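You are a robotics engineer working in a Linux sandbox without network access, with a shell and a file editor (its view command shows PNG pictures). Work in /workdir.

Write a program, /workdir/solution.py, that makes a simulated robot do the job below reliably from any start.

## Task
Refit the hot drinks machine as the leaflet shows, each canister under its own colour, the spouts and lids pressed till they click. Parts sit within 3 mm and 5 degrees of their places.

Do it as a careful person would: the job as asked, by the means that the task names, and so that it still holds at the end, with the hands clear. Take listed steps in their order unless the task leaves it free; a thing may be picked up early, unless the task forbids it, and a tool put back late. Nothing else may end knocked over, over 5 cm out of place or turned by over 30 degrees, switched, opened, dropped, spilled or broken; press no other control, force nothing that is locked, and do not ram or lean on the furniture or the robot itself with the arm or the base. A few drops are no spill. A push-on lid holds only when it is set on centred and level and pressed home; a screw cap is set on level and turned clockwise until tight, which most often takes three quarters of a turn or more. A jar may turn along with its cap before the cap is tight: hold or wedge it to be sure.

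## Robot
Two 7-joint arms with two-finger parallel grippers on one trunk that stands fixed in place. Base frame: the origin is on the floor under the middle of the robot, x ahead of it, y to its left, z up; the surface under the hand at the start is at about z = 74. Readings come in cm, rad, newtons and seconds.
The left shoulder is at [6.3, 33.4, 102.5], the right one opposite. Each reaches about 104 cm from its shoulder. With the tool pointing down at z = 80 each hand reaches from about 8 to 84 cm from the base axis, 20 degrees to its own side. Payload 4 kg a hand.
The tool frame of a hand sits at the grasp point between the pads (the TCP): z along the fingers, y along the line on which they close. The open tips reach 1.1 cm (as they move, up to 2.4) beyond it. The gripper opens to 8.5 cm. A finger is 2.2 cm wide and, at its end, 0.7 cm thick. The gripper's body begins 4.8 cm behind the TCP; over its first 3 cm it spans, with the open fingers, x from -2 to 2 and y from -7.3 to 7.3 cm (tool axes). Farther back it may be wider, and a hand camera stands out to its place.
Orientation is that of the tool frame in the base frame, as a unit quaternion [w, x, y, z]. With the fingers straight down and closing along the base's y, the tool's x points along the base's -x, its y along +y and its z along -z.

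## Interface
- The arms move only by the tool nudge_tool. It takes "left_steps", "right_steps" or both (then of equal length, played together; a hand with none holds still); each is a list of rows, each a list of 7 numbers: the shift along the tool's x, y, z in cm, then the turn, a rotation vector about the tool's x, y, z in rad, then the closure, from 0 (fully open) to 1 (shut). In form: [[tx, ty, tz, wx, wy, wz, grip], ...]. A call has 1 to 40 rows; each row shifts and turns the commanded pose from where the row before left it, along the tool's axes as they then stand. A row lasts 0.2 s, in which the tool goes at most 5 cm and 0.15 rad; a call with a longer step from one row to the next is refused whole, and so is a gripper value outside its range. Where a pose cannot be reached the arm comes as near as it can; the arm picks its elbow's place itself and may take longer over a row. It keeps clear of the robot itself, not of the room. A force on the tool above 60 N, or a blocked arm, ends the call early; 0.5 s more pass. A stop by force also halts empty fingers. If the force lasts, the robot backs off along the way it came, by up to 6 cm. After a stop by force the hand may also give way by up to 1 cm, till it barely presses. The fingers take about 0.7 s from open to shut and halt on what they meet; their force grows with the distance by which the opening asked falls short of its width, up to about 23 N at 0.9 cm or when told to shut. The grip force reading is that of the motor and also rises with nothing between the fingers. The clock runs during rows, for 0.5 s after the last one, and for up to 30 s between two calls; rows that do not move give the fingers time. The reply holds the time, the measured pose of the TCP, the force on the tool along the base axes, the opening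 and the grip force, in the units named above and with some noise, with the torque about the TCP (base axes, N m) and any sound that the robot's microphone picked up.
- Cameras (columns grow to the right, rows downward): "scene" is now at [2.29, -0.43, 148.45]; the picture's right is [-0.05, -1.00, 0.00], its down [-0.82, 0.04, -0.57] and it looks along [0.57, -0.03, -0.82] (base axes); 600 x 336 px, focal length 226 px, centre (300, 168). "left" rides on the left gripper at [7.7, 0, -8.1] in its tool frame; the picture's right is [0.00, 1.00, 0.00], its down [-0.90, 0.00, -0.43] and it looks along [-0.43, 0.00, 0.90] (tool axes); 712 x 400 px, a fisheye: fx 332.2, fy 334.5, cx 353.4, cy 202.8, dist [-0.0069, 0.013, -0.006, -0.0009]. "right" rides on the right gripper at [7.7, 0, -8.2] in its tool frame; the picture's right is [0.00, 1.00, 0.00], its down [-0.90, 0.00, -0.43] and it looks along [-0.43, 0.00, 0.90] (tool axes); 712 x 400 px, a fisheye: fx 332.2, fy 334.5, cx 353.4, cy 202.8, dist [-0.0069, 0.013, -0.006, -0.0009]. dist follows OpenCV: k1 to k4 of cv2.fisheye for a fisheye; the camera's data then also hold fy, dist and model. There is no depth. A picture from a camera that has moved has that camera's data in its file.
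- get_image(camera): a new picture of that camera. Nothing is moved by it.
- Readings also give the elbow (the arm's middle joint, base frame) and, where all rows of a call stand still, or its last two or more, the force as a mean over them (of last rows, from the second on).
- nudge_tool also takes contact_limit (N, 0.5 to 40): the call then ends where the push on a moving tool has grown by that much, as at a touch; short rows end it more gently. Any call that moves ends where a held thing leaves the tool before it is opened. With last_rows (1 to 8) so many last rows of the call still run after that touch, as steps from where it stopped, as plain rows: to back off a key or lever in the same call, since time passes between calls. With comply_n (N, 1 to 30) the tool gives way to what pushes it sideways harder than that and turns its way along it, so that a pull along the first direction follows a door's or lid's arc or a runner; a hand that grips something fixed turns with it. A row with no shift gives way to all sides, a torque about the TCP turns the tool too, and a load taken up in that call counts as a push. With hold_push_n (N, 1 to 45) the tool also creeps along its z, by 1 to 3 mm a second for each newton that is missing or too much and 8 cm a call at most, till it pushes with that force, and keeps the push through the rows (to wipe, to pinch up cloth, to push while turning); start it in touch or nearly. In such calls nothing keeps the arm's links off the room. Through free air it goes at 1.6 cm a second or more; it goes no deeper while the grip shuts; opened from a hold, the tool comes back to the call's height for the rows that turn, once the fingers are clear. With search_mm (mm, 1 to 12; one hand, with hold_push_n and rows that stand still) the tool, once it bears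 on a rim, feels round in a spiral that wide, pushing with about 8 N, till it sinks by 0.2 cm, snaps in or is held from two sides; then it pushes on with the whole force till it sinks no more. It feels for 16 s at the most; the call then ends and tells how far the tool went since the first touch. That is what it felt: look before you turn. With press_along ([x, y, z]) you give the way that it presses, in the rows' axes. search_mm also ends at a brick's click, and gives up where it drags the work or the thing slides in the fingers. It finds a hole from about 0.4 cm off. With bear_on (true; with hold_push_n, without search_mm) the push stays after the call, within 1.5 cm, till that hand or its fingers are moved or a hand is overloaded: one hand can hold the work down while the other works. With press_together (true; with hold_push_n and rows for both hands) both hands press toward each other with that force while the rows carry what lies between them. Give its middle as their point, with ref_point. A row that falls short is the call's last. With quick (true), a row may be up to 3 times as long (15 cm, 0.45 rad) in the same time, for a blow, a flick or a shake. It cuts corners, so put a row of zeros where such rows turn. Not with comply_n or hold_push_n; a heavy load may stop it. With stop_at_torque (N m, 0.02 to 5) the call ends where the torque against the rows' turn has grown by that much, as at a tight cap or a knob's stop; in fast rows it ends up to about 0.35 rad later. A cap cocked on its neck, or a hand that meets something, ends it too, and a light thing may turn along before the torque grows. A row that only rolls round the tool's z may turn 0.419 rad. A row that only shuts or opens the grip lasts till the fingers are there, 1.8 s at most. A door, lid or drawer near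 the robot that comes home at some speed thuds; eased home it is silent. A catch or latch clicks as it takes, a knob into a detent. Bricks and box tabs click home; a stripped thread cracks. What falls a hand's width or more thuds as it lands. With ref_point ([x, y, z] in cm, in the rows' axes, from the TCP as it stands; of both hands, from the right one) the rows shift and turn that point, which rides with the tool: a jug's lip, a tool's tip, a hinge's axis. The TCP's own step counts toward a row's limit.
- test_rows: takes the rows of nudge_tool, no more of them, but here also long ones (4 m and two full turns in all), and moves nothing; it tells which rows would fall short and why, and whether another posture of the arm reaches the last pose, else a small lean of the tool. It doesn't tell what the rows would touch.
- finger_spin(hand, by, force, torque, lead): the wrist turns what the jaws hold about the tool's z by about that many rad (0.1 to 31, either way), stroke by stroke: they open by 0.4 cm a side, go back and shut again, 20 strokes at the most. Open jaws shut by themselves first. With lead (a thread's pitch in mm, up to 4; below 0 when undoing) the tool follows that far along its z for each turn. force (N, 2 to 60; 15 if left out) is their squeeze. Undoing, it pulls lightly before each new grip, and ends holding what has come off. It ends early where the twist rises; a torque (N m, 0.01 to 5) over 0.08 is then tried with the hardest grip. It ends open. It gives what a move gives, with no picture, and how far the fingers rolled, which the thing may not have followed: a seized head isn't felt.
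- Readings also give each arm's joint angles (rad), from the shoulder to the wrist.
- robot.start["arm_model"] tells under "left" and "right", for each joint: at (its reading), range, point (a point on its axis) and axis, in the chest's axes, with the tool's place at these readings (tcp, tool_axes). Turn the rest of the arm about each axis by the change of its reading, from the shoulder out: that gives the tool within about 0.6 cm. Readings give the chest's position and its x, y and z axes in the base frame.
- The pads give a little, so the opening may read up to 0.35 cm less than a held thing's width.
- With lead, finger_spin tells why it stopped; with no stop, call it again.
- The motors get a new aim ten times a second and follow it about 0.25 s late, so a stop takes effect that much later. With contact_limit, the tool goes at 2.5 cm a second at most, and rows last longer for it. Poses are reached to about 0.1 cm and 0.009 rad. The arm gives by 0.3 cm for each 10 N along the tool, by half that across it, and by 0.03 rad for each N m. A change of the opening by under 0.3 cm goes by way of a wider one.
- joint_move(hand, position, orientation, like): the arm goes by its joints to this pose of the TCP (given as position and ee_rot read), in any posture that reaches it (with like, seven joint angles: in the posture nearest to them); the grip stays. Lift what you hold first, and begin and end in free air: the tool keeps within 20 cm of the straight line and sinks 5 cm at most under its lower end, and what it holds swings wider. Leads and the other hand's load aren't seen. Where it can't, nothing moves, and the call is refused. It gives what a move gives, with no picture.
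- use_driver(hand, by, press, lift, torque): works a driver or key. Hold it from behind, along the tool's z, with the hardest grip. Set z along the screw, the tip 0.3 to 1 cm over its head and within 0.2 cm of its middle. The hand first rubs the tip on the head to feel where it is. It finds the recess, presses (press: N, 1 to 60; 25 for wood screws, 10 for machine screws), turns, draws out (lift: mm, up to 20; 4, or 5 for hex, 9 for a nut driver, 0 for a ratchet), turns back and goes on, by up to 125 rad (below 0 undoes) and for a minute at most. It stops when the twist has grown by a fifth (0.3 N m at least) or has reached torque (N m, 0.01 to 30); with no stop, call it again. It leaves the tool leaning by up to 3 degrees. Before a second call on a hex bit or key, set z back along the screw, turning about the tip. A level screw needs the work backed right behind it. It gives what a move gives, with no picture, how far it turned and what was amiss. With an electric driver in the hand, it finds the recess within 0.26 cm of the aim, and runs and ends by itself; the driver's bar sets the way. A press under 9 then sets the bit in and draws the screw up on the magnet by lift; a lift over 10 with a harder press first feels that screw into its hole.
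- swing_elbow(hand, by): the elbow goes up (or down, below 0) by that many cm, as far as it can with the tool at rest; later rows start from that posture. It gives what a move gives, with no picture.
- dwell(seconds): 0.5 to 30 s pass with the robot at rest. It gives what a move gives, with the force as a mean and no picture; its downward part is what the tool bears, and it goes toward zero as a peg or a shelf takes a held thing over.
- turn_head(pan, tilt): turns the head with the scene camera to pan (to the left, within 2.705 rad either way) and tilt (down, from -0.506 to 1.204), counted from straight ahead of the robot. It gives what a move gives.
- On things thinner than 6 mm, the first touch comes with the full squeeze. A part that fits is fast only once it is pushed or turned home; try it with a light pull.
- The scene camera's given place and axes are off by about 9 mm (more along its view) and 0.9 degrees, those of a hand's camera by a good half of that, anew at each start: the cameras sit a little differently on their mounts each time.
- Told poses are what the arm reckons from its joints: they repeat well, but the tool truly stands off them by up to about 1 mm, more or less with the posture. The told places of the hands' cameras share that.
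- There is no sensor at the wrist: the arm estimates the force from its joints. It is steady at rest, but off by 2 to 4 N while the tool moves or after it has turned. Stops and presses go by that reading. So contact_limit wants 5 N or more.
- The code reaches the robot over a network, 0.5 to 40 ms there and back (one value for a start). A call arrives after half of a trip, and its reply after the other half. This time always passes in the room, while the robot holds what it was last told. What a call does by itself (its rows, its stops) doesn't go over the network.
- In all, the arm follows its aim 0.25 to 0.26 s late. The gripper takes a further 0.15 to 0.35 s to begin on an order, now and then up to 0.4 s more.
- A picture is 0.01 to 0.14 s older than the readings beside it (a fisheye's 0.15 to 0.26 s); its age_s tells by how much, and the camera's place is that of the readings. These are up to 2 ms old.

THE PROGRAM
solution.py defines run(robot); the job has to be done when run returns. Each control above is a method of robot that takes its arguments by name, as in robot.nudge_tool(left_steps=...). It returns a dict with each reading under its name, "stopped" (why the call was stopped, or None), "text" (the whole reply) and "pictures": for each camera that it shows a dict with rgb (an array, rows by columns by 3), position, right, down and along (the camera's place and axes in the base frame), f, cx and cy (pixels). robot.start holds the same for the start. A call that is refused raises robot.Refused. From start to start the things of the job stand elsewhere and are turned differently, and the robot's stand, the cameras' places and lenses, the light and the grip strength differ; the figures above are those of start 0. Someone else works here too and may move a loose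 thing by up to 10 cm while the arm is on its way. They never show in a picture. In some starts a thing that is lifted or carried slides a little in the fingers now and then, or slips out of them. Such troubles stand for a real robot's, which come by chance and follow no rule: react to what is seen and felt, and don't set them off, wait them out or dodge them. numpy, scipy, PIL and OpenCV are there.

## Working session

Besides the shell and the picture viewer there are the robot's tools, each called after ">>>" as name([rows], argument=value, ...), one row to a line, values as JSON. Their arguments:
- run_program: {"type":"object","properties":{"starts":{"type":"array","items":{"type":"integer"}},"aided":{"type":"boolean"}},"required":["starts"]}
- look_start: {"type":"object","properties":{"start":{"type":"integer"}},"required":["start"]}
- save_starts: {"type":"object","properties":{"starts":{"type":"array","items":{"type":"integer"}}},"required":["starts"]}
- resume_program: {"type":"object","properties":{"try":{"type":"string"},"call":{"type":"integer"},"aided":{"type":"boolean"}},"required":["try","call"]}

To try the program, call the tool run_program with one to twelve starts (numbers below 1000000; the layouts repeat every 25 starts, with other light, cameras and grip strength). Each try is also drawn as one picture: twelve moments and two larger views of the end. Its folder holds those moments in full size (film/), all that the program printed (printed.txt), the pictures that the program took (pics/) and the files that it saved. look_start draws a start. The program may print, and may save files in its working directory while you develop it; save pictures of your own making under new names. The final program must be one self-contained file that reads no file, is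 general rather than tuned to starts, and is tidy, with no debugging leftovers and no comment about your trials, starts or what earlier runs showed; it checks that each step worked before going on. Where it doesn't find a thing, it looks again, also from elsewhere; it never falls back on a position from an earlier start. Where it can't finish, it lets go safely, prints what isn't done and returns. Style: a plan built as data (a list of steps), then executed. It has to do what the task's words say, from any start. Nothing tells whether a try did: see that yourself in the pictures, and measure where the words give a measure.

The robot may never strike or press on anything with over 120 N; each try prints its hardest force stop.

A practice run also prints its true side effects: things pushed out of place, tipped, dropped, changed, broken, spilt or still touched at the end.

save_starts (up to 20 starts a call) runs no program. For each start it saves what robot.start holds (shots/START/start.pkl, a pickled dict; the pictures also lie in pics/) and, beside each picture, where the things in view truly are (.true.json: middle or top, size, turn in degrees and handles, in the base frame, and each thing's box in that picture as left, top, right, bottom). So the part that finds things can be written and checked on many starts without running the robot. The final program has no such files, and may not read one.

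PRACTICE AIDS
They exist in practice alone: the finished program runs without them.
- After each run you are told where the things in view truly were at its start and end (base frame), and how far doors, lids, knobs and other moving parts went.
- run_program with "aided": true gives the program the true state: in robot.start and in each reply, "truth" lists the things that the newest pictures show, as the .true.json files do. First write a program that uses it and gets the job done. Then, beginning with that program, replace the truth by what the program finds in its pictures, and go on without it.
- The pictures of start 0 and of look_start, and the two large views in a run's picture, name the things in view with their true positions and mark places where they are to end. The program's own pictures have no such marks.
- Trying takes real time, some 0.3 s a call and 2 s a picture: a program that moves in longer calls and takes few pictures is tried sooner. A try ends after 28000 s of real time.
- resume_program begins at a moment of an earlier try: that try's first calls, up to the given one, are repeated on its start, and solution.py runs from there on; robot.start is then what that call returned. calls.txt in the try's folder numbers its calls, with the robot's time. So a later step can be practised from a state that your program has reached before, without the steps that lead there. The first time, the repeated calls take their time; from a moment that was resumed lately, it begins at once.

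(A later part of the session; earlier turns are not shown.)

>>> run_program(starts=[2,4,5,8,9,17,18,20,22,7], aided=true)

```text
start 2: the program ran to its end; ended at 68 s after 39 calls; force stops 0; side effects: none; picture: runs/011_start2/film.png
truly, at the start (base frame, cm): mixing funnel middle [45.8, 0.8, 76.2], turned 16.0 degrees; steam trap middle [36.7, -3.8, 74.9], turned -94.0 degrees; tea canister middle [61.4, 30.8, 79.2], turned 80.0 degrees; powder chute middle [27.9, 25.2, 76.2], turned -163.0 degrees; mixing funnel middle [57.9, -22.3, 76.2], turned -69.0 degrees; steam trap middle [38.7, -16.5, 74.9], turned -77.0 degrees; coffee canister middle [63.7, 41.5, 79.2], turned -98.0 degrees; powder chute middle [43.5, 47.5, 76.2], turned 91.0 degrees; drip tray middle [27.7, -8.5, 75.3], turned -87.0 degrees; drip grille middle [28.5, 10.6, 75.0], turned -97.0 degrees; whipper spout middle [60.5, -2.4, 76.3], turned -98.0 degrees; canister lid middle [38.5, 34.3, 75.2], turned -96.0 degrees; whipper spout middle [60.9, -9.4, 76.3], turned -176.0 degrees; canister lid middle [28.8, 45.1, 75.2], turned 20.0 degrees; spout holder middle [55.0, -7.5, 75.7], turned -90.0 degrees
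truly, at the end (base frame, cm): mixing funnel middle [45.8, 0.8, 76.2], turned 16.0 degrees; steam trap middle [36.7, -3.8, 74.9], turned -94.0 degrees; tea canister middle [61.4, 30.8, 79.2], turned 80.0 degrees; powder chute middle [27.9, 25.2, 76.2], turned -163.0 degrees; mixing funnel middle [57.9, -22.3, 76.2], turned -69.0 degrees; steam trap middle [38.7, -16.5, 74.9], turned -77.0 degrees; coffee canister middle [63.7, 41.5, 79.2], turned -98.0 degrees; powder chute middle [43.5, 47.5, 76.2], turned 91.0 degrees; drip tray middle [27.7, -8.5, 75.3], turned -87.0 degrees; drip grille middle [28.5, 10.6, 75.0], turned -97.0 degrees; whipper spout middle [60.5, -2.4, 76.3], turned -98.0 degrees; canister lid middle [38.5, 34.3, 75.2], turned -96.0 degrees; whipper spout middle [60.9, -9.4, 76.3], turned -176.0 degrees; canister lid middle [28.8, 45.1, 75.2], turned 20.0 degrees; drinks machine leaflet middle [77.2, -16.0, 87.3], turned -85.0 degrees; spout holder middle [55.0, -7.5, 75.7], turned -90.0 degrees
truly, parts that move: snack box left front ear turns from 90 (shut) to 0 (open) degrees: -0 at the start, -0 to -0 on the way, -0 at the end; snack box front wall turns from 90 (shut) to 0 (open) degrees: 0 at the start, 0 to 0 on the way, 0 at the end
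real 63 s, sim 68 s, calls 39 {'test_rows': 4, 'nudge_tool': 25, 'joint_move': 6, 'get_image': 16}

start 4: the program ran to its end; ended at 78 s after 40 calls; force stops 0; side effects: none; picture: runs/011_start4/film.png
truly, at the start (base frame, cm): mixing funnel middle [64.8, 0.6, 76.2], turned -91.0 degrees; steam trap middle [60.2, -17.9, 74.9], turned -161.0 degrees; tea canister middle [86.2, 36.2, 79.2], turned 180.0 degrees; powder chute middle [60.7, 43.5, 76.2], turned 15.0 degrees; mixing funnel middle [64.0, -10.0, 76.2], turned -90.0 degrees; steam trap middle [57.3, -1.8, 74.9], turned 7.0 degrees; coffee canister middle [70.2, 37.0, 79.2], turned 158.0 degrees; powder chute middle [77.7, 48.7, 76.2], turned 106.0 degrees; drip tray middle [47.5, -10.6, 75.3], turned -89.0 degrees; drip grille middle [50.0, 15.6, 75.0], turned -96.0 degrees; whipper spout middle [75.0, -11.5, 76.8], turned 25.0 degrees; canister lid middle [58.0, 32.2, 75.2], turned -98.0 degrees; whipper spout middle [56.2, -9.3, 76.3], turned -32.0 degrees; canister lid middle [49.1, 42.8, 75.2], turned -53.0 degrees
truly, at the end (base frame, cm): mixing funnel middle [64.8, 0.6, 76.2], turned -91.0 degrees; steam trap middle [60.2, -17.9, 74.9], turned -161.0 degrees; tea canister middle [86.2, 36.2, 79.2], turned 180.0 degrees; powder chute middle [60.7, 43.5, 76.2], turned 15.0 degrees; mixing funnel middle [64.0, -10.0, 76.2], turned -90.0 degrees; steam trap middle [57.3, -1.8, 74.9], turned 7.0 degrees; coffee canister middle [70.2, 37.0, 79.2], turned 158.0 degrees; powder chute middle [77.7, 48.7, 76.2], turned 106.0 degrees; drip tray middle [47.5, -10.6, 75.3], turned -89.0 degrees; drip grille middle [50.0, 15.6, 75.0], turned -96.0 degrees; whipper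 spout middle [75.0, -11.5, 76.8], turned 25.0 degrees; canister lid middle [58.0, 32.2, 75.2], turned -98.0 degrees; whipper spout middle [56.2, -9.3, 76.3], turned -32.0 degrees; canister lid middle [49.1, 42.8, 75.2], turned -53.0 degrees; spout holder middle [75.4, -8.8, 75.7], turned -75.0 degrees; drinks machine leaflet middle [95.7, -8.7, 87.3], turned -95.0 degrees
truly, parts that move: snack box left front ear turns from 90 (shut) to 0 (open) degrees: -0 at the start, -0 to -0 on the way, -0 at the end; snack box front wall turns from 90 (shut) to 0 (open) degrees: 0 at the start, 0 to 0 on the way, 0 at the end
real 73 s, sim 78 s, calls 40 {'test_rows': 5, 'nudge_tool': 29, 'get_image': 15, 'joint_move': 13}

start 5: the program ran to its end; ended at 55 s after 37 calls; force stops 0; side effects: none; picture: runs/011_start5/film.png
truly, at the start (base frame, cm): mixing funnel middle [56.4, -22.9, 76.2], turned 86.0 degrees; steam trap middle [47.0, -16.9, 74.9], turned -94.0 degrees; tea canister middle [84.8, 9.3, 79.2], turned 96.0 degrees; powder chute middle [34.8, 21.5, 76.2], turned 10.0 degrees; mixing funnel middle [50.0, -33.8, 76.2], turned -128.0 degrees; steam trap middle [61.6, -35.7, 74.9], turned -4.0 degrees; coffee canister middle [79.1, 31.5, 79.2], turned -96.0 degrees; powder chute middle [33.9, 32.8, 76.2], turned -91.0 degrees; drip tray middle [37.7, -20.5, 75.3], turned -93.0 degrees; drip grille middle [38.4, 0.6, 75.0], turned 108.0 degrees; whipper spout middle [56.4, -15.9, 76.3], turned -58.0 degrees; canister lid middle [59.2, 21.8, 75.2], turned -16.0 degrees; whipper spout middle [65.0, -27.0, 76.9], turned -90.0 degrees; canister lid middle [44.0, 23.4, 75.2], turned 13.0 degrees; spout holder middle [65.0,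 -22.5, 75.7], turned -90.0 degrees
truly, at the end (base frame, cm): mixing funnel middle [56.4, -22.9, 76.2], turned 86.0 degrees; steam trap middle [47.0, -16.9, 74.9], turned -94.0 degrees; tea canister middle [84.8, 9.3, 79.2], turned 96.0 degrees; powder chute middle [34.8, 21.5, 76.2], turned 10.0 degrees; mixing funnel middle [50.0, -33.8, 76.2], turned -128.0 degrees; steam trap middle [61.6, -35.7, 74.9], turned -4.0 degrees; coffee canister middle [79.1, 31.5, 79.2], turned -96.0 degrees; powder chute middle [33.9, 32.8, 76.2], turned -91.0 degrees; drip tray middle [37.7, -20.5, 75.3], turned -93.0 degrees; drip grille middle [38.4, 0.6, 75.0], turned 108.0 degrees; whipper spout middle [56.4, -15.9, 76.3], turned -58.0 degrees; canister lid middle [59.2, 21.8, 75.2], turned -16.0 degrees; whipper spout middle [65.0, -27.0, 76.9], turned -90.0 degrees; canister lid middle [44.0, 23.4, 75.2], turned 13.0 degrees; drinks machine leaflet middle [85.6, -32.0, 87.3], turned -97.0 degrees; spout holder middle [65.0, -22.5, 75.7], turned -90.0 degrees
truly, parts that move: snack box left front ear turns from 90 (shut) to 0 (open) degrees: -0 at the start, -0 to -0 on the way, -0 at the end; snack box left inner wall turns from 90 (shut) to 0 (open) degrees: 0 at the start, 0 to 0 on the way, 0 at the end
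real 59 s, sim 55 s, calls 37 {'joint_move': 6, 'test_rows': 4, 'nudge_tool': 25, 'get_image': 16}

start 8: the program ran to its end; ended at 57 s after 37 calls; force stops 0; side effects: none; picture: runs/011_start8/film.png
truly, at the start (base frame, cm): mixing funnel middle [57.4, -32.3, 76.2], turned 91.0 degrees; steam trap middle [53.9, -18.6, 74.9], turned -86.0 degrees; tea canister middle [73.5, 13.6, 79.2], turned -99.0 degrees; powder chute middle [42.6, 24.7, 76.2], turned 95.0 degrees; mixing funnel middle [62.6, -23.7, 76.2], turned 14.0 degrees; steam trap middle [57.9, -46.4, 74.9], turned 65.0 degrees; coffee canister middle [70.2, 26.1, 79.2], turned 90.0 degrees; powder chute middle [57.5, 28.0, 76.2], turned 90.0 degrees; drip tray middle [42.9, -32.5, 75.3], turned -98.0 degrees; drip grille middle [43.6, -7.4, 75.0], turned 81.0 degrees; whipper spout middle [74.5, -27.1, 75.6], turned -71.0 degrees; canister lid middle [47.8, 8.2, 75.2], turned -53.0 degrees; whipper spout middle [74.6, -32.9, 76.3], turned 89.0 degrees; canister lid middle [55.5, 20.0, 75.2], turned 97.0 degrees
truly, at the end (base frame, cm): mixing funnel middle [57.4, -32.3, 76.2], turned 91.0 degrees; steam trap middle [53.9, -18.6, 74.9], turned -86.0 degrees; tea canister middle [73.5, 13.6, 79.2], turned -99.0 degrees; powder chute middle [42.6, 24.7, 76.2], turned 95.0 degrees; mixing funnel middle [62.6, -23.7, 76.2], turned 14.0 degrees; steam trap middle [57.9, -46.4, 74.9], turned 65.0 degrees; coffee canister middle [70.2, 26.1, 79.2], turned 90.0 degrees; powder chute middle [57.5, 28.0, 76.2], turned 90.0 degrees; drip tray middle [42.9, -32.5, 75.3], turned -98.0 degrees; drip grille middle [43.6, -7.4, 75.0], turned 81.0 degrees; whipper spout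 middle [74.5, -27.1, 75.6], turned -71.0 degrees; canister lid middle [47.8, 8.2, 75.2], turned -53.0 degrees; whipper spout middle [74.6, -32.9, 76.3], turned 89.0 degrees; canister lid middle [55.5, 20.0, 75.2], turned 97.0 degrees; spout holder middle [70.0, -27.5, 75.7], turned -90.0 degrees; drinks machine leaflet middle [89.6, -39.5, 87.3], turned -84.0 degrees
truly, parts that move: snack box left front ear turns from 90 (shut) to 0 (open) degrees: -0 at the start, -0 to -0 on the way, -0 at the end
real 60 s, sim 57 s, calls 37 {'joint_move': 7, 'test_rows': 4, 'nudge_tool': 23, 'get_image': 17}

start 9: the program ran to its end; ended at 54 s after 36 calls; force stops 0; side effects: none; picture: runs/011_start9/film.png
truly, at the start (base frame, cm): mixing funnel middle [54.7, -46.0, 76.2], turned 59.0 degrees; steam trap middle [55.0, -26.7, 74.9], turned 140.0 degrees; tea canister middle [65.7, 3.7, 79.2], turned -87.0 degrees; powder chute middle [68.7, 21.1, 76.2], turned -76.0 degrees; mixing funnel middle [65.7, -46.5, 76.2], turned -90.0 degrees; steam trap middle [56.6, -37.1, 74.9], turned -90.0 degrees; coffee canister middle [80.6, 13.5, 79.2], turned 92.0 degrees; powder chute middle [39.3, 14.4, 76.2], turned -29.0 degrees; drip tray middle [42.7, -33.8, 75.3], turned -83.0 degrees; drip grille middle [44.5, -8.9, 75.0], turned -97.0 degrees; whipper spout middle [74.1, -22.2, 76.3], turned -89.0 degrees; canister lid middle [52.4, 8.7, 75.2], turned 156.0 degrees; whipper spout middle [68.6, -30.4, 76.7], turned -124.0 degrees; canister lid middle [49.8, 20.8, 75.2], turned -102.0 degrees
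truly, at the end (base frame, cm): mixing funnel middle [54.7, -46.0, 76.2], turned 59.0 degrees; steam trap middle [55.0, -26.7, 74.9], turned 140.0 degrees; tea canister middle [65.7, 3.7, 79.2], turned -87.0 degrees; powder chute middle [68.7, 21.1, 76.2], turned -76.0 degrees; mixing funnel middle [65.7, -46.5, 76.2], turned -90.0 degrees; steam trap middle [56.6, -37.1, 74.9], turned -90.0 degrees; coffee canister middle [80.6, 13.5, 79.2], turned 92.0 degrees; powder chute middle [39.3, 14.4, 76.2], turned -29.0 degrees; drip tray middle [42.7, -33.8, 75.3], turned -83.0 degrees; drip grille middle [44.5, -8.9, 75.0], turned -97.0 degrees; whipper spout middle [74.1, -22.2, 76.3], turned -89.0 degrees; canister lid middle [52.4, 8.7, 75.2], turned 156.0 degrees; whipper spout middle [68.6, -30.4, 76.7], turned -124.0 degrees; canister lid middle [49.8, 20.8, 75.2], turned -102.0 degrees; spout holder middle [69.5, -30.1, 75.7], turned -90.0 degrees; drinks machine leaflet middle [93.2, -43.8, 87.3], turned -85.0 degrees
truly, parts that move: snack box left front ear turns from 90 (shut) to 0 (open) degrees: -0 at the start, -0 to -0 on the way, -0 at the end
real 58 s, sim 54 s, calls 36 {'joint_move': 4, 'test_rows': 4, 'nudge_tool': 21, 'get_image': 17}

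start 17: the program ran to its end; ended at 57 s after 37 calls; force stops 0; side effects: none; picture: runs/011_start17/film.png
truly, at the start (base frame, cm): mixing funnel middle [53.1, -2.8, 76.2], turned -155.0 degrees; steam trap middle [43.7, -11.6, 74.9], turned -88.0 degrees; tea canister middle [58.9, 23.7, 79.2], turned -91.0 degrees; powder chute middle [38.7, 32.4, 76.2], turned -34.0 degrees; mixing funnel middle [32.4, -13.8, 76.2], turned 178.0 degrees; steam trap middle [63.1, -26.5, 74.9], turned 149.0 degrees; coffee canister middle [75.2, 32.5, 79.2], turned 69.0 degrees; powder chute middle [48.1, 32.5, 76.2], turned -40.0 degrees; drip tray middle [39.8, -27.3, 75.3], turned -163.0 degrees; drip grille middle [31.8, 11.8, 75.0], turned -89.0 degrees; whipper spout middle [31.7, -0.5, 76.3], turned 50.0 degrees; canister lid middle [33.5, 24.1, 75.2], turned -89.0 degrees; whipper spout middle [63.1, -11.1, 75.6], turned -175.0 degrees; canister lid middle [60.6, 43.2, 75.2], turned 105.0 degrees
truly, at the end (base frame, cm): mixing funnel middle [53.1, -2.8, 76.2], turned -155.0 degrees; steam trap middle [43.7, -11.6, 74.9], turned -88.0 degrees; tea canister middle [58.9, 23.7, 79.2], turned -91.0 degrees; powder chute middle [38.7, 32.4, 76.2], turned -34.0 degrees; mixing funnel middle [32.4, -13.8, 76.2], turned 178.0 degrees; steam trap middle [63.1, -26.5, 74.9], turned 149.0 degrees; coffee canister middle [75.2, 32.5, 79.2], turned 69.0 degrees; powder chute middle [48.1, 32.5, 76.2], turned -40.0 degrees; drip tray middle [39.8, -27.3, 75.3], turned -163.0 degrees; drip grille middle [31.8, 11.8, 75.0], turned -89.0 degrees; whipper spout middle [31.7, -0.5, 76.3], turned 50.0 degrees; canister lid middle [33.5, 24.1,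 75.2], turned -89.0 degrees; whipper spout middle [63.1, -11.1, 75.6], turned -175.0 degrees; canister lid middle [60.6, 43.2, 75.2], turned 105.0 degrees; spout holder middle [67.2, -10.8, 75.7], turned -95.0 degrees; drinks machine leaflet middle [84.4, -20.7, 87.3], turned -82.0 degrees
truly, parts that move: snack box left front ear turns from 90 (shut) to 0 (open) degrees: -0 at the start, -0 to -0 on the way, -0 at the end; snack box front wall turns from 90 (shut) to 0 (open) degrees: 0 at the start, 0 to 0 on the way, 0 at the end
real 57 s, sim 57 s, calls 37 {'test_rows': 4, 'nudge_tool': 18, 'get_image': 18, 'joint_move': 4}

start 18: the program ran to its end; ended at 65 s after 38 calls; force stops 0; side effects: none; picture: runs/011_start18/film.png
truly, at the start (base frame, cm): mixing funnel middle [62.4, 5.6, 76.2], turned -99.0 degrees; steam trap middle [53.1, 6.8, 74.9], turned 124.0 degrees; tea canister middle [83.9, 37.6, 79.2], turned 41.0 degrees; powder chute middle [43.4, 42.9, 76.2], turned -85.0 degrees; mixing funnel middle [70.8, -19.3, 76.2], turned 151.0 degrees; steam trap middle [55.7, -13.4, 74.9], turned -47.0 degrees; coffee canister middle [68.5, 37.3, 79.2], turned 66.0 degrees; powder chute middle [57.3, 46.6, 76.2], turned 98.0 degrees; drip tray middle [42.1, -5.4, 75.3], turned -84.0 degrees; drip grille middle [43.7, 25.2, 75.0], turned -81.0 degrees; whipper spout middle [79.3, 8.2, 76.3], turned 141.0 degrees; canister lid middle [53.8, 37.9, 75.2], turned -88.0 degrees; whipper spout middle [63.4, -2.5, 76.3], turned -100.0 degrees; canister lid middle [56.6, 55.8, 75.2], turned -78.0 degrees
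truly, at the end (base frame, cm): mixing funnel middle [62.4, 5.6, 76.2], turned -99.0 degrees; steam trap middle [53.1, 6.8, 74.9], turned 124.0 degrees; tea canister middle [83.9, 37.6, 79.2], turned 41.0 degrees; powder chute middle [43.4, 42.9, 76.2], turned -85.0 degrees; mixing funnel middle [70.8, -19.3, 76.2], turned 151.0 degrees; steam trap middle [55.7, -13.4, 74.9], turned -47.0 degrees; coffee canister middle [68.5, 37.3, 79.2], turned 66.0 degrees; powder chute middle [57.3, 46.6, 76.2], turned 98.0 degrees; drip tray middle [42.1, -5.4, 75.3], turned -84.0 degrees; drip grille middle [43.7, 25.2, 75.0], turned -81.0 degrees; whipper spout middle [79.3, 8.2, 76.3], turned 141.0 degrees; canister lid middle [53.8, 37.9, 75.2], turned -88.0 degrees; whipper spout middle [63.4, -2.5, 76.3], turned -100.0 degrees; canister lid middle [56.6, 55.8, 75.2], turned -78.0 degrees; spout holder middle [72.5, 2.7, 75.7], turned -61.0 degrees; drinks machine leaflet middle [91.8, -8.9, 87.3], turned -92.0 degrees
truly, parts that move: snack box front wall turns from 90 (shut) to 0 (open) degrees: 0 at the start, 0 to 0 on the way, 0 at the end; snack box left front ear turns from 90 (shut) to 0 (open) degrees: -0 at the start, -0 to -0 on the way, -0 at the end
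real 66 s, sim 65 s, calls 38 {'test_rows': 5, 'nudge_tool': 26, 'joint_move': 5, 'get_image': 17}

start 20: the program ran to its end; ended at 66 s after 38 calls; force stops 0; side effects: none; picture: runs/011_start20/film.png
truly, at the start (base frame, cm): mixing funnel middle [57.1, -42.9, 76.2], turned -141.0 degrees; steam trap middle [46.7, -45.4, 74.9], turned -82.0 degrees; tea canister middle [62.7, -6.8, 79.2], turned -88.0 degrees; powder chute middle [50.1, -13.2, 76.2], turned -84.0 degrees; mixing funnel middle [56.5, -52.0, 76.2], turned -90.0 degrees; steam trap middle [47.1, -53.3, 74.9], turned -180.0 degrees; coffee canister middle [80.7, -8.0, 79.2], turned 169.0 degrees; powder chute middle [39.8, -0.1, 76.2], turned 114.0 degrees; drip tray middle [37.8, -52.6, 75.3], turned -88.0 degrees; drip grille middle [38.3, -28.3, 75.0], turned -89.0 degrees; whipper spout middle [51.9, -61.2, 76.3], turned -99.0 degrees; canister lid middle [63.9, 5.5, 75.2], turned -61.0 degrees; whipper spout middle [58.0, -61.1, 76.3], turned -176.0 degrees; canister lid middle [48.0, -1.9, 75.2], turned 3.0 degrees; spout holder middle [65.0, -47.5, 75.7], turned -90.0 degrees
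truly, at the end (base frame, cm): mixing funnel middle [57.1, -42.9, 76.2], turned -141.0 degrees; steam trap middle [46.7, -45.4, 74.9], turned -82.0 degrees; tea canister middle [62.7, -6.8, 79.2], turned -88.0 degrees; powder chute middle [50.1, -13.2, 76.2], turned -84.0 degrees; mixing funnel middle [56.5, -52.0, 76.2], turned -90.0 degrees; steam trap middle [47.1, -53.3, 74.9], turned -180.0 degrees; coffee canister middle [80.7, -8.0, 79.2], turned 169.0 degrees; powder chute middle [39.8, -0.1, 76.2], turned 114.0 degrees; drip tray middle [37.8, -52.6, 75.3], turned -88.0 degrees; drip grille middle [38.3, -28.3, 75.0], turned -89.0 degrees; whipper spout middle [51.9, -61.2, 76.3], turned -99.0 degrees; canister lid middle [63.9, 5.5, 75.2], turned -61.0 degrees; whipper spout middle [58.0, -61.1, 76.3], turned -176.0 degrees; canister lid middle [48.0, -1.9, 75.2], turned 3.0 degrees; spout holder middle [65.0, -47.5, 75.7], turned -90.0 degrees; drinks machine leaflet middle [85.4, -53.9, 87.3], turned -96.0 degrees
real 68 s, sim 66 s, calls 38 {'joint_move': 7, 'test_rows': 4, 'nudge_tool': 28, 'get_image': 16}

start 22: the program ran to its end; ended at 60 s after 39 calls; force stops 0; side effects: none; picture: runs/011_start22/film.png
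truly, at the start (base frame, cm): mixing funnel middle [66.7, -24.7, 76.2], turned 31.0 degrees; steam trap middle [57.7, -3.0, 74.9], turned -90.0 degrees; tea canister middle [75.0, 33.3, 79.2], turned 102.0 degrees; powder chute middle [46.7, 42.0, 76.2], turned 126.0 degrees; mixing funnel middle [66.6, 1.9, 76.2], turned 133.0 degrees; steam trap middle [61.4, -13.9, 74.9], turned -26.0 degrees; coffee canister middle [72.6, 42.0, 79.2], turned -90.0 degrees; powder chute middle [73.4, 49.6, 76.2], turned 179.0 degrees; drip tray middle [48.3, -7.0, 75.3], turned -87.0 degrees; drip grille middle [49.6, 15.3, 75.0], turned -104.0 degrees; whipper spout middle [48.3, -22.1, 76.3], turned -146.0 degrees; canister lid middle [49.5, 30.8, 75.2], turned 53.0 degrees; whipper spout middle [75.5, 1.0, 75.6], turned -2.0 degrees; canister lid middle [58.3, 44.0, 75.2], turned -4.0 degrees
truly, at the end (base frame, cm): mixing funnel middle [66.7, -24.7, 76.2], turned 31.0 degrees; steam trap middle [57.7, -3.0, 74.9], turned -90.0 degrees; tea canister middle [75.0, 33.3, 79.2], turned 102.0 degrees; powder chute middle [46.7, 42.0, 76.2], turned 126.0 degrees; mixing funnel middle [66.6, 1.9, 76.2], turned 133.0 degrees; steam trap middle [61.4, -13.9, 74.9], turned -26.0 degrees; coffee canister middle [72.6, 42.0, 79.2], turned -90.0 degrees; powder chute middle [73.4, 49.6, 76.2], turned 179.0 degrees; drip tray middle [48.3, -7.0, 75.3], turned -87.0 degrees; drip grille middle [49.6, 15.3, 75.0], turned -104.0 degrees; whipper spout middle [48.3, -22.1, 76.3], turned -146.0 degrees; canister lid middle [49.5, 30.8, 75.2], turned 53.0 degrees; whipper spout middle [75.5, 1.0, 75.6], turned -2.0 degrees; canister lid middle [58.3, 44.0, 75.2], turned -4.0 degrees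; spout holder middle [75.4, -8.7, 75.7], turned -94.0 degrees; drinks machine leaflet middle [101.0, -15.3, 87.3], turned -89.0 degrees
truly, parts that move: snack box left front ear turns from 90 (shut) to 0 (open) degrees: -0 at the start, -0 to -0 on the way, -0 at the end; snack box front wall turns from 90 (shut) to 0 (open) degrees: 0 at the start, 0 to 0 on the way, 0 at the end
real 60 s, sim 60 s, calls 39 {'test_rows': 4, 'nudge_tool': 20, 'joint_move': 6, 'get_image': 17}

start 7: the program ran to its end; ended at 68 s after 37 calls; force stops 0; side effects: none; picture: runs/011_start7/film.png
truly, at the start (base frame, cm): mixing funnel middle [29.2, 21.0, 76.2], turned 1.0 degrees; steam trap middle [38.4, 11.7, 74.9], turned 139.0 degrees; tea canister middle [44.8, 55.4, 79.2], turned -68.0 degrees; powder chute middle [46.1, 66.4, 76.2], turned 95.0 degrees; mixing funnel middle [53.9, 0.4, 76.2], turned -48.0 degrees; steam trap middle [43.1, -0.4, 74.9], turned -163.0 degrees; coffee canister middle [70.6, 55.8, 79.2], turned 135.0 degrees; powder chute middle [25.8, 61.3, 76.2], turned -102.0 degrees; drip tray middle [27.6, 6.5, 75.3], turned 86.0 degrees; drip grille middle [29.9, 35.8, 75.0], turned 81.0 degrees; whipper spout middle [50.1, 17.7, 76.3], turned 19.0 degrees; canister lid middle [29.5, 52.4, 75.2], turned -118.0 degrees; whipper spout middle [45.8, 23.3, 76.3], turned 90.0 degrees; canister lid middle [28.9, 72.3, 75.3], turned -134.0 degrees; spout holder middle [55.0, 12.5, 75.7], turned -90.0 degrees; drinks machine leaflet middle [73.8, 2.6, 87.3], turned -102.0 degrees
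truly, at the end (base frame, cm): mixing funnel middle [29.2, 21.0, 76.2], turned 1.0 degrees; steam trap middle [38.4, 11.7, 74.9], turned 139.0 degrees; tea canister middle [44.8, 55.4, 79.2], turned -68.0 degrees; powder chute middle [46.1, 66.4, 76.2], turned 95.0 degrees; mixing funnel middle [53.9, 0.4, 76.2], turned -48.0 degrees; steam trap middle [43.1, -0.4, 74.9], turned -163.0 degrees; coffee canister middle [70.6, 55.8, 79.2], turned 135.0 degrees; powder chute middle [25.8, 61.3, 76.2], turned -102.0 degrees; drip tray middle [27.6, 6.5, 75.3], turned 86.0 degrees; drip grille middle [29.9, 35.8, 75.0], turned 81.0 degrees; whipper spout middle [50.1, 17.7, 76.3], turned 19.0 degrees; canister lid middle [29.5, 52.4, 75.2], turned -118.0 degrees; whipper spout middle [45.8, 23.3, 76.3], turned 90.0 degrees; canister lid middle [28.9, 72.3, 75.3], turned -134.0 degrees; drinks machine leaflet middle [73.8, 2.6, 87.3], turned -102.0 degrees; spout holder middle [55.0, 12.5, 75.7], turned -90.0 degrees
truly, parts that move: snack box right front ear turns from 90 (shut) to 0 (open) degrees: -0 at the start, -0 to -0 on the way, -0 at the end; snack box right outer wall turns from 90 (shut) to 0 (open) degrees: 0 at the start, 0 to 0 on the way, 0 at the end
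real 64 s, sim 68 s, calls 37 {'test_rows': 4, 'nudge_tool': 22, 'get_image': 16, 'joint_move': 7}
```

```bash
cd /workdir; ls runs; grep -h "cannot\|^.*machine" runs/01[1-9]*/notes.txt | cut -c1-200
```

```text
002_start1
004_start0
005_start0
006_start0
007_start0
008_start0
009_start0
010_start1
010_start18
010_start7
011_start17
011_start18
011_start2
011_start20
011_start22
011_start4
011_start5
011_start7
011_start8
011_start9
  57 #37 machine [46.766 10.047 74.024] -0.23649438986486299 [array([ 0.145, -0.181,  0.719,  0.001,  0.008, -0.003]), array([ 0.211,  0.34 ,  0.537, -0.003, -0.005,  0.009])]
  65 #38 machine [56.695 20.015 74.016] -0.07230911470480145 [array([ 0.287, -0.248,  0.201,  0.005,  0.001, -0.016]), array([-0.   ,  0.113,  1.238, -0.002,  0.001, -0.005])]
  68 #39 machine [41.737 15.002 74.095] -0.26287736128639355 [array([ 0.015,  0.017, -0.259, -0.001, -0.002,  0.008]), array([ 0.094,  0.382,  0.133, -0.002,  0.007,  0.001])]
  66 #38 machine [ 51.683 -24.981  74.059] 0.032651517171384495 [array([-0.555,  0.008, -0.982, -0.007, -0.002,  0.004]), array([ 0.785, -0.332,  0.091, -0.004, -0.002,  0.007])]
  60 #39 machine [61.692 15.003 73.987] -0.024879193500586757 [array([ 0.227,  0.217,  0.476, -0.007,  0.001, -0.004]), array([ 0.05 , -0.005,  1.008,  0.005,  0.002, -0.003])]
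  78 #40 machine [61.712 14.957 74.021] 0.042312677914913346 [array([ 0.047,  0.202,  0.276,  0.001,  0.007, -0.006]), array([ 0.178, -0.096,  0.137, -0.005,  0.005,  0.011])]
  55 #37 machine [51.727  0.022 74.057] 0.11417760440071952 [array([ 0.539,  0.25 ,  0.02 ,  0.002,  0.008, -0.005]), array([-0.418, -0.09 ,  0.644, -0.001, -0.005,  0.002])]
  68 #37 machine [41.767 35.078 74.044] -0.12136356292154404 [array([ 0.003,  0.156,  0.012, -0.004, -0.001,  0.   ]), array([-0.01 ,  0.496,  0.799, -0.001, -0.006,  0.004])]
  57 #37 machine [56.67  -4.999 74.026] -0.015746824099127824 [array([-0.301, -0.429,  1.491, -0.003,  0.005, -0.006]), array([ 0.272, -0.31 ,  0.38 , -0.003, -0.001, -0.004])]
  54 #36 machine [ 56.755 -10.036  73.976] 0.0861918283447371 [array([-0.272,  0.068,  0.277, -0.   , -0.002,  0.002]), array([-0.547, -0.304, -0.403,  0.006,  0.003, -0.006])]
```

```bash
cd /workdir && ls && wc -l src/*.py dev/*.py && cat src/a_geom.py src/b_shapes.py
```

```text
build.py
dev
pics
runs
shots
solution.py
src
start0
  182 src/a_geom.py
   72 src/b_shapes.py
  257 src/c_vision.py
  171 src/d_arm.py
   57 src/e_world.py
  107 src/f_planner.py
   68 src/g_job.py
    3 src/h_plan.py
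   45 dev/ba.py
   55 dev/base.py
   35 dev/cam.py
   38 dev/dims.py
   96 dev/eng.py
   21 dev/fitm.py
   32 dev/fitp.py
   12 dev/kinsurvey.py
   37 dev/rd.py
   30 dev/rec.py
    6 dev/sub.py
 1324 total
import functools
import itertools
from dataclasses import dataclass

import cv2
import numpy as np
from scipy import ndimage, optimize
from scipy.spatial import ConvexHull
from scipy.spatial.transform import Rotation

TABLE = 74.0
HANDS = ("left", "right")


# ---------------------------------------------------------------- poses (4 x 4, cm and degrees)

def shift(x=0.0, y=0.0, z=0.0):
    pose = np.eye(4)
    pose[:3, 3] = x, y, z
    return pose


def turn(axis, degrees):
    pose = np.eye(4)
    pose[:3, :3] = Rotation.from_euler(axis, degrees, degrees=True).as_matrix()
    return pose


def twist(vector):
    """The pose of a shift (cm) and a rotation vector (rad)."""
    pose = shift(*vector[:3])
    pose[:3, :3] = Rotation.from_rotvec(vector[3:]).as_matrix()
    return pose


def untwist(pose):
    return np.r_[pose[:3, 3], Rotation.from_matrix(pose[:3, :3]).as_rotvec()]


def inverse(pose):
    back = np.eye(4)
    back[:3, :3] = pose[:3, :3].T
    back[:3, 3] = -pose[:3, 3] @ pose[:3, :3]
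    return back


def apply(pose, points):
    return np.asarray(points, float) @ pose[:3, :3].T + pose[:3, 3]


def unit(vectors):
    return vectors / (np.linalg.norm(vectors, axis=-1, keepdims=True) + 1e-12)


def apart(a, b):
    """Distance (cm) and angle (degrees) between two poses."""
    step = untwist(inverse(a) @ b)
    return np.linalg.norm(step[:3]), np.degrees(np.linalg.norm(step[3:]))


def yaw_of(pose):
    return np.degrees(np.arctan2(pose[1, 0], pose[0, 0]))


def heading_of(tool):
    return np.degrees(np.arctan2(-tool[..., 0, 1], tool[..., 1, 1]))


def wrap(degrees):
    return (degrees + 180) % 360 - 180


def pointing(heading=0.0, lean=0.0):
    """Fingers down and the camera toward the robot; lean tips the fingers away from the camera."""
    return turn("z", heading) @ turn("y", 180 - lean)


# ---------------------------------------------------------------- shapes

class Solid:
    """A convex piece in one paint, with points spread along its edges."""

    def __init__(self, corners, paint=None, spacing=0.5):
        self.corners, self.paint = np.array(corners, float), paint
        hull = ConvexHull(self.corners)
        self.planes = np.unique(hull.equations.round(5), axis=0)
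        self.triangles = self.corners[hull.simplices]
        self.middle = self.corners.mean(0)
        self.radius = np.linalg.norm(self.corners - self.middle, axis=1).max()
        ends, shares, faces = [], [], []
        for a, others in enumerate(hull.neighbors):
            for k, b in enumerate(others):
                normals = hull.equations[[a, b], :3]
                if a < b and normals[0] @ normals[1] < 0.9999:
                    pair = np.delete(hull.simplices[a], k)
                    count = max(1, round(np.linalg.norm(np.subtract(*self.corners[pair])) / spacing))
                    ends += [pair] * count
                    faces += [normals] * count
                    shares += list((np.arange(count) + 0.5) / count)
        self.ends, self.shares, self.faces = np.array(ends), np.array(shares)[:, None], np.array(faces)
        first, second = self.corners[self.ends[:, 0]], self.corners[self.ends[:, 1]]
        self.points, self.tangents = first + (second - first) * self.shares, unit(second - first)

    def gap(self, points):
        """How far points lie outside (at least); below zero inside."""
        return (points @ self.planes[:, :3].T + self.planes[:, 3]).max(-1)

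    def hit(self, origin, rays):
        """How far along each ray the piece begins; infinite for a miss."""
        reach = np.full(len(rays), np.inf)
        to_middle = self.middle - origin
        near = to_middle @ to_middle - (rays @ to_middle) ** 2 < self.radius ** 2
        if near.any():
            slope = rays[near] @ self.planes[:, :3].T + 1e-12
            steps = -(self.planes[:, :3] @ origin + self.planes[:, 3]) / slope
            enter = np.where(slope < 0, steps, 0).max(1)
            leave = np.where(slope > 0, steps, np.inf).min(1)
            reach[near] = np.where(enter < leave, enter, np.inf)
        return reach


def box(xs, ys, zs, paint=None, spacing=0.5):
    return Solid(list(itertools.product(xs, ys, zs)), paint, spacing)


def lathe(profile, paint=None, at=(0, 0), sides=24):
    """A body of revolution about an upright axis; the profile lists (radius, height)."""
    angles = np.arange(sides) * 2 * np.pi / sides
    swell = 2 / (1 + np.cos(np.pi / sides))
    return Solid([(at[0] + swell * r * np.cos(a), at[1] + swell * r * np.sin(a), z)
                  for r, z in profile for a in angles], paint, 0.35)


def first_hit(bodies, origin, rays):
    """Distance to the first of the bodies [(solids, pose)] along each ray, and that solid's paint."""
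    reach, paint = np.full(len(rays), np.inf), np.full(len(rays), "", "U8")
    for solids, pose in bodies:
        start, directions = apply(inverse(pose), origin), rays @ pose[:3, :3]
        for solid in solids:
            distance = solid.hit(start, directions)
            paint[distance < reach] = solid.paint or "other"
            reach = np.minimum(reach, distance)
    return reach, paint


def skin(solids, spacing, radius=0.0):
    """Balls (x, y, z, radius) that cover the solids' faces."""
    points = [solid.corners for solid in solids]
    for solid in solids:
        for triangle in solid.triangles:
            count = int(np.linalg.norm(triangle - np.roll(triangle, 1, 0), axis=1).max() / spacing * 1.5) + 1
            shares = np.array([(i, j, count - i - j) for i in range(count + 1) for j in range(count + 1 - i)])
            points.append(shares @ triangle / count)
    corners, points = np.concatenate(points[:len(solids)]), np.concatenate(points)
    kept = np.unique(np.floor(points / spacing), axis=0, return_index=True)[1]
    points = np.r_[corners[::1 + len(corners) // 100], points[kept]]
    return np.c_[points, np.full(len(points), radius)]


def carried(balls, poses):
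    """The balls at each of the poses."""
    poses = np.reshape(poses, (-1, 4, 4))
    points = balls[:, :3] @ poses[:, :3, :3].transpose(0, 2, 1) + poses[:, None, :3, 3]
    return np.dstack([points, np.broadcast_to(balls[:, 3], points.shape[:2])])


def clearance(balls, bodies, enough=3.0):
    """For each set of balls, the least gap to the bodies [(solids, pose)], counted up to enough."""
    least = np.full(len(balls), enough)
    low, high = (balls[..., :3] - balls[..., 3:]).min(1) - enough, (balls[..., :3] + balls[..., 3:]).max(1) + enough
    for solids, pose in bodies:
        for solid in solids:
            corners = apply(pose, solid.corners)
            first, last = corners.min(0), corners.max(0)
            sets = np.flatnonzero(((low < last) & (high > first)).all(1))
            if len(sets):
                near = balls[sets]
                rough = np.maximum(first - near[..., :3], near[..., :3] - last).max(2) - near[..., 3]
                which = np.nonzero(rough < least[sets, None])
                gaps = solid.gap(apply(inverse(pose), near[which][:, :3])) - near[which][:, 3]
                np.minimum.at(least, sets[which[0]], np.maximum(gaps, rough[which]))
    return least
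# ---------------------------------------------------------------- the machine and its parts

LANE = 4.4


def machine_shape():
    """Origin on the table between the two holes of the shelf, x into the machine, y to the left."""
    wide = (-9.97, 9.97)
    solids = [box((-6.76, 4.38), wide, (0, 1.15), "case", 1), box((4.38, 16.95), wide, (0, 19.39), "case", 1),
              box((-3.14, 4.38), wide, (11.17, 12.38), "case", 1), box((16.95, 24.1), wide, (0, 38.85), "case", 1),
              box((1.98, 4.38), (-8.69, 8.69), (1.26, 2.24), "black")]
    for side, colour in ((1, "green"), (-1, "red")):
        lane = side * LANE
        rail = ((-6.49, 9.88), (-6.49, 8.54), (-5.29, 8.11), (1.96, 8.11), (1.96, 9.88))
        guide = ((2.91, 19.6), (2.91, 20.23), (3.18, 20.61), (3.48, 20.61), (3.48, 19.6))
        stop = ((15.39, 19.6), (15.39, 20.23), (15.54, 20.61), (15.72, 20.61), (15.72, 19.6))
        solids += [Solid([(x, side * y, z) for x, y in rail for z in (1.26, 2.32)], "black"),
                   box((-3.17, -3.04), (side * 1.43, side * 7.39), (11.35, 12.19), colour),
                   lathe([(1.4, 12.3), (1.4, 12.42)], "steel", (0, lane)),
                   box((4.68, 5.09), (lane - 2.38, lane + 2.38), (19.6, 19.96), "black"),
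                   Solid([(x, lane + y, z) for x, z in stop for y in (-2.38, 2.38)], "black")]
        solids += [Solid([(x, lane + way * y, z) for y, z in guide for x in (5.81, 14.74)], "black")
                   for way in (-1, 1)]
    return solids


MACHINE = machine_shape()

# ---------------------------------------------------------------- the hand, in the tool frame

CAMERA = np.array([7.7, 0.0, -8.1])
WIDEST = 8.5
HAND_BODY = [box((-2, 2), (-4.2, 4.2), (-8.5, -4.7)), lathe([(3.2, -8), (3.8, -10), (3.8, -14)], sides=12),
             box((-5.5, -3.2), (-2, 2), (-12, -8)), box((6.4, 9.9), (-1.7, 1.7), (-11.8, -7.9)),
             box((3, 8), (-1.2, 1.2), (-14, -10.5)), box((-4, 8.5), (-4.7, 4.7), (-21, -14))]


def fingertip(opening):
    """How far the fingertips reach beyond the TCP."""
    return np.sqrt(5.75 ** 2 - (opening / 2 - 0.57) ** 2) - 3.3


@functools.lru_cache(maxsize=None)
def gripper(opening):
    """Pads, finger roots and linkages, with the jaws that wide."""
    half, tip = opening / 2, fingertip(opening)
    crank = np.arcsin(3.7 / 5.75) - np.arcsin((half - 0.57) / 5.75) - 0.12
    out, back = 3.06 + 3.17 * np.cos(crank), -8.35 + 3.17 * np.sin(crank)
    pieces = ((1.1, [(half, tip), (half + 0.75, tip), (half + 1.5, tip - 2.4), (half + 1.5, tip - 3.8),
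                     (half, tip - 3.8)]),
              (1.45, [(half + 0.2, tip - 3.7), (half + 1.6, tip - 3.4), (half + 3.2, tip - 4.7),
                      (half + 3.0, tip - 5.7), (half + 0.2, tip - 5.0)]),
              (2.0, [(half + 0.1, tip - 4.1), (half + 1.3, tip - 3.9), (half + 3.2, tip - 5.0),
                     (out + 1.0, back + 0.6), (out + 0.8, back - 0.9), (3.0, -9.4), (0.6, -7.6)]))
    return [Solid([(x, side * y, z) for x in (-width, width) for y, z in outline], spacing=2)
            for width, outline in pieces for side in (-1, 1)]


@functools.lru_cache(maxsize=None)
def hand_balls(opening):
    """The whole hand up to the wrist as balls; the bulky pieces get a margin."""
    pieces = gripper(opening)
    wrist = [(0, 0, z, 5.5) for z in (-22, -25, -28, -31)]
    return np.r_[skin(pieces[:2], 0.8), skin(pieces[2:], 1.3, 0.1), skin(HAND_BODY[:3], 1.3, 0.15),
                 skin(HAND_BODY[3:], 2.0, 0.5), wrist]


# The table, the wall, the leaflets at the back and the neighbouring jobs, in the machine's frame.
ROOM = [box((-150, 150), (-150, 150), (-10, 0), spacing=99), box((40, 60), (-150, 150), (0, 150), spacing=99),
        box((23, 60), (-150, 0), (0, 29), spacing=99), box((-40, 60), (50, 150), (0, 24), spacing=99),
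        box((-40, 60), (-150, -55), (0, 6), spacing=99)]
UNSEEN = [box((-40, 60), (-150, 150), (0, 12), spacing=99)]
```

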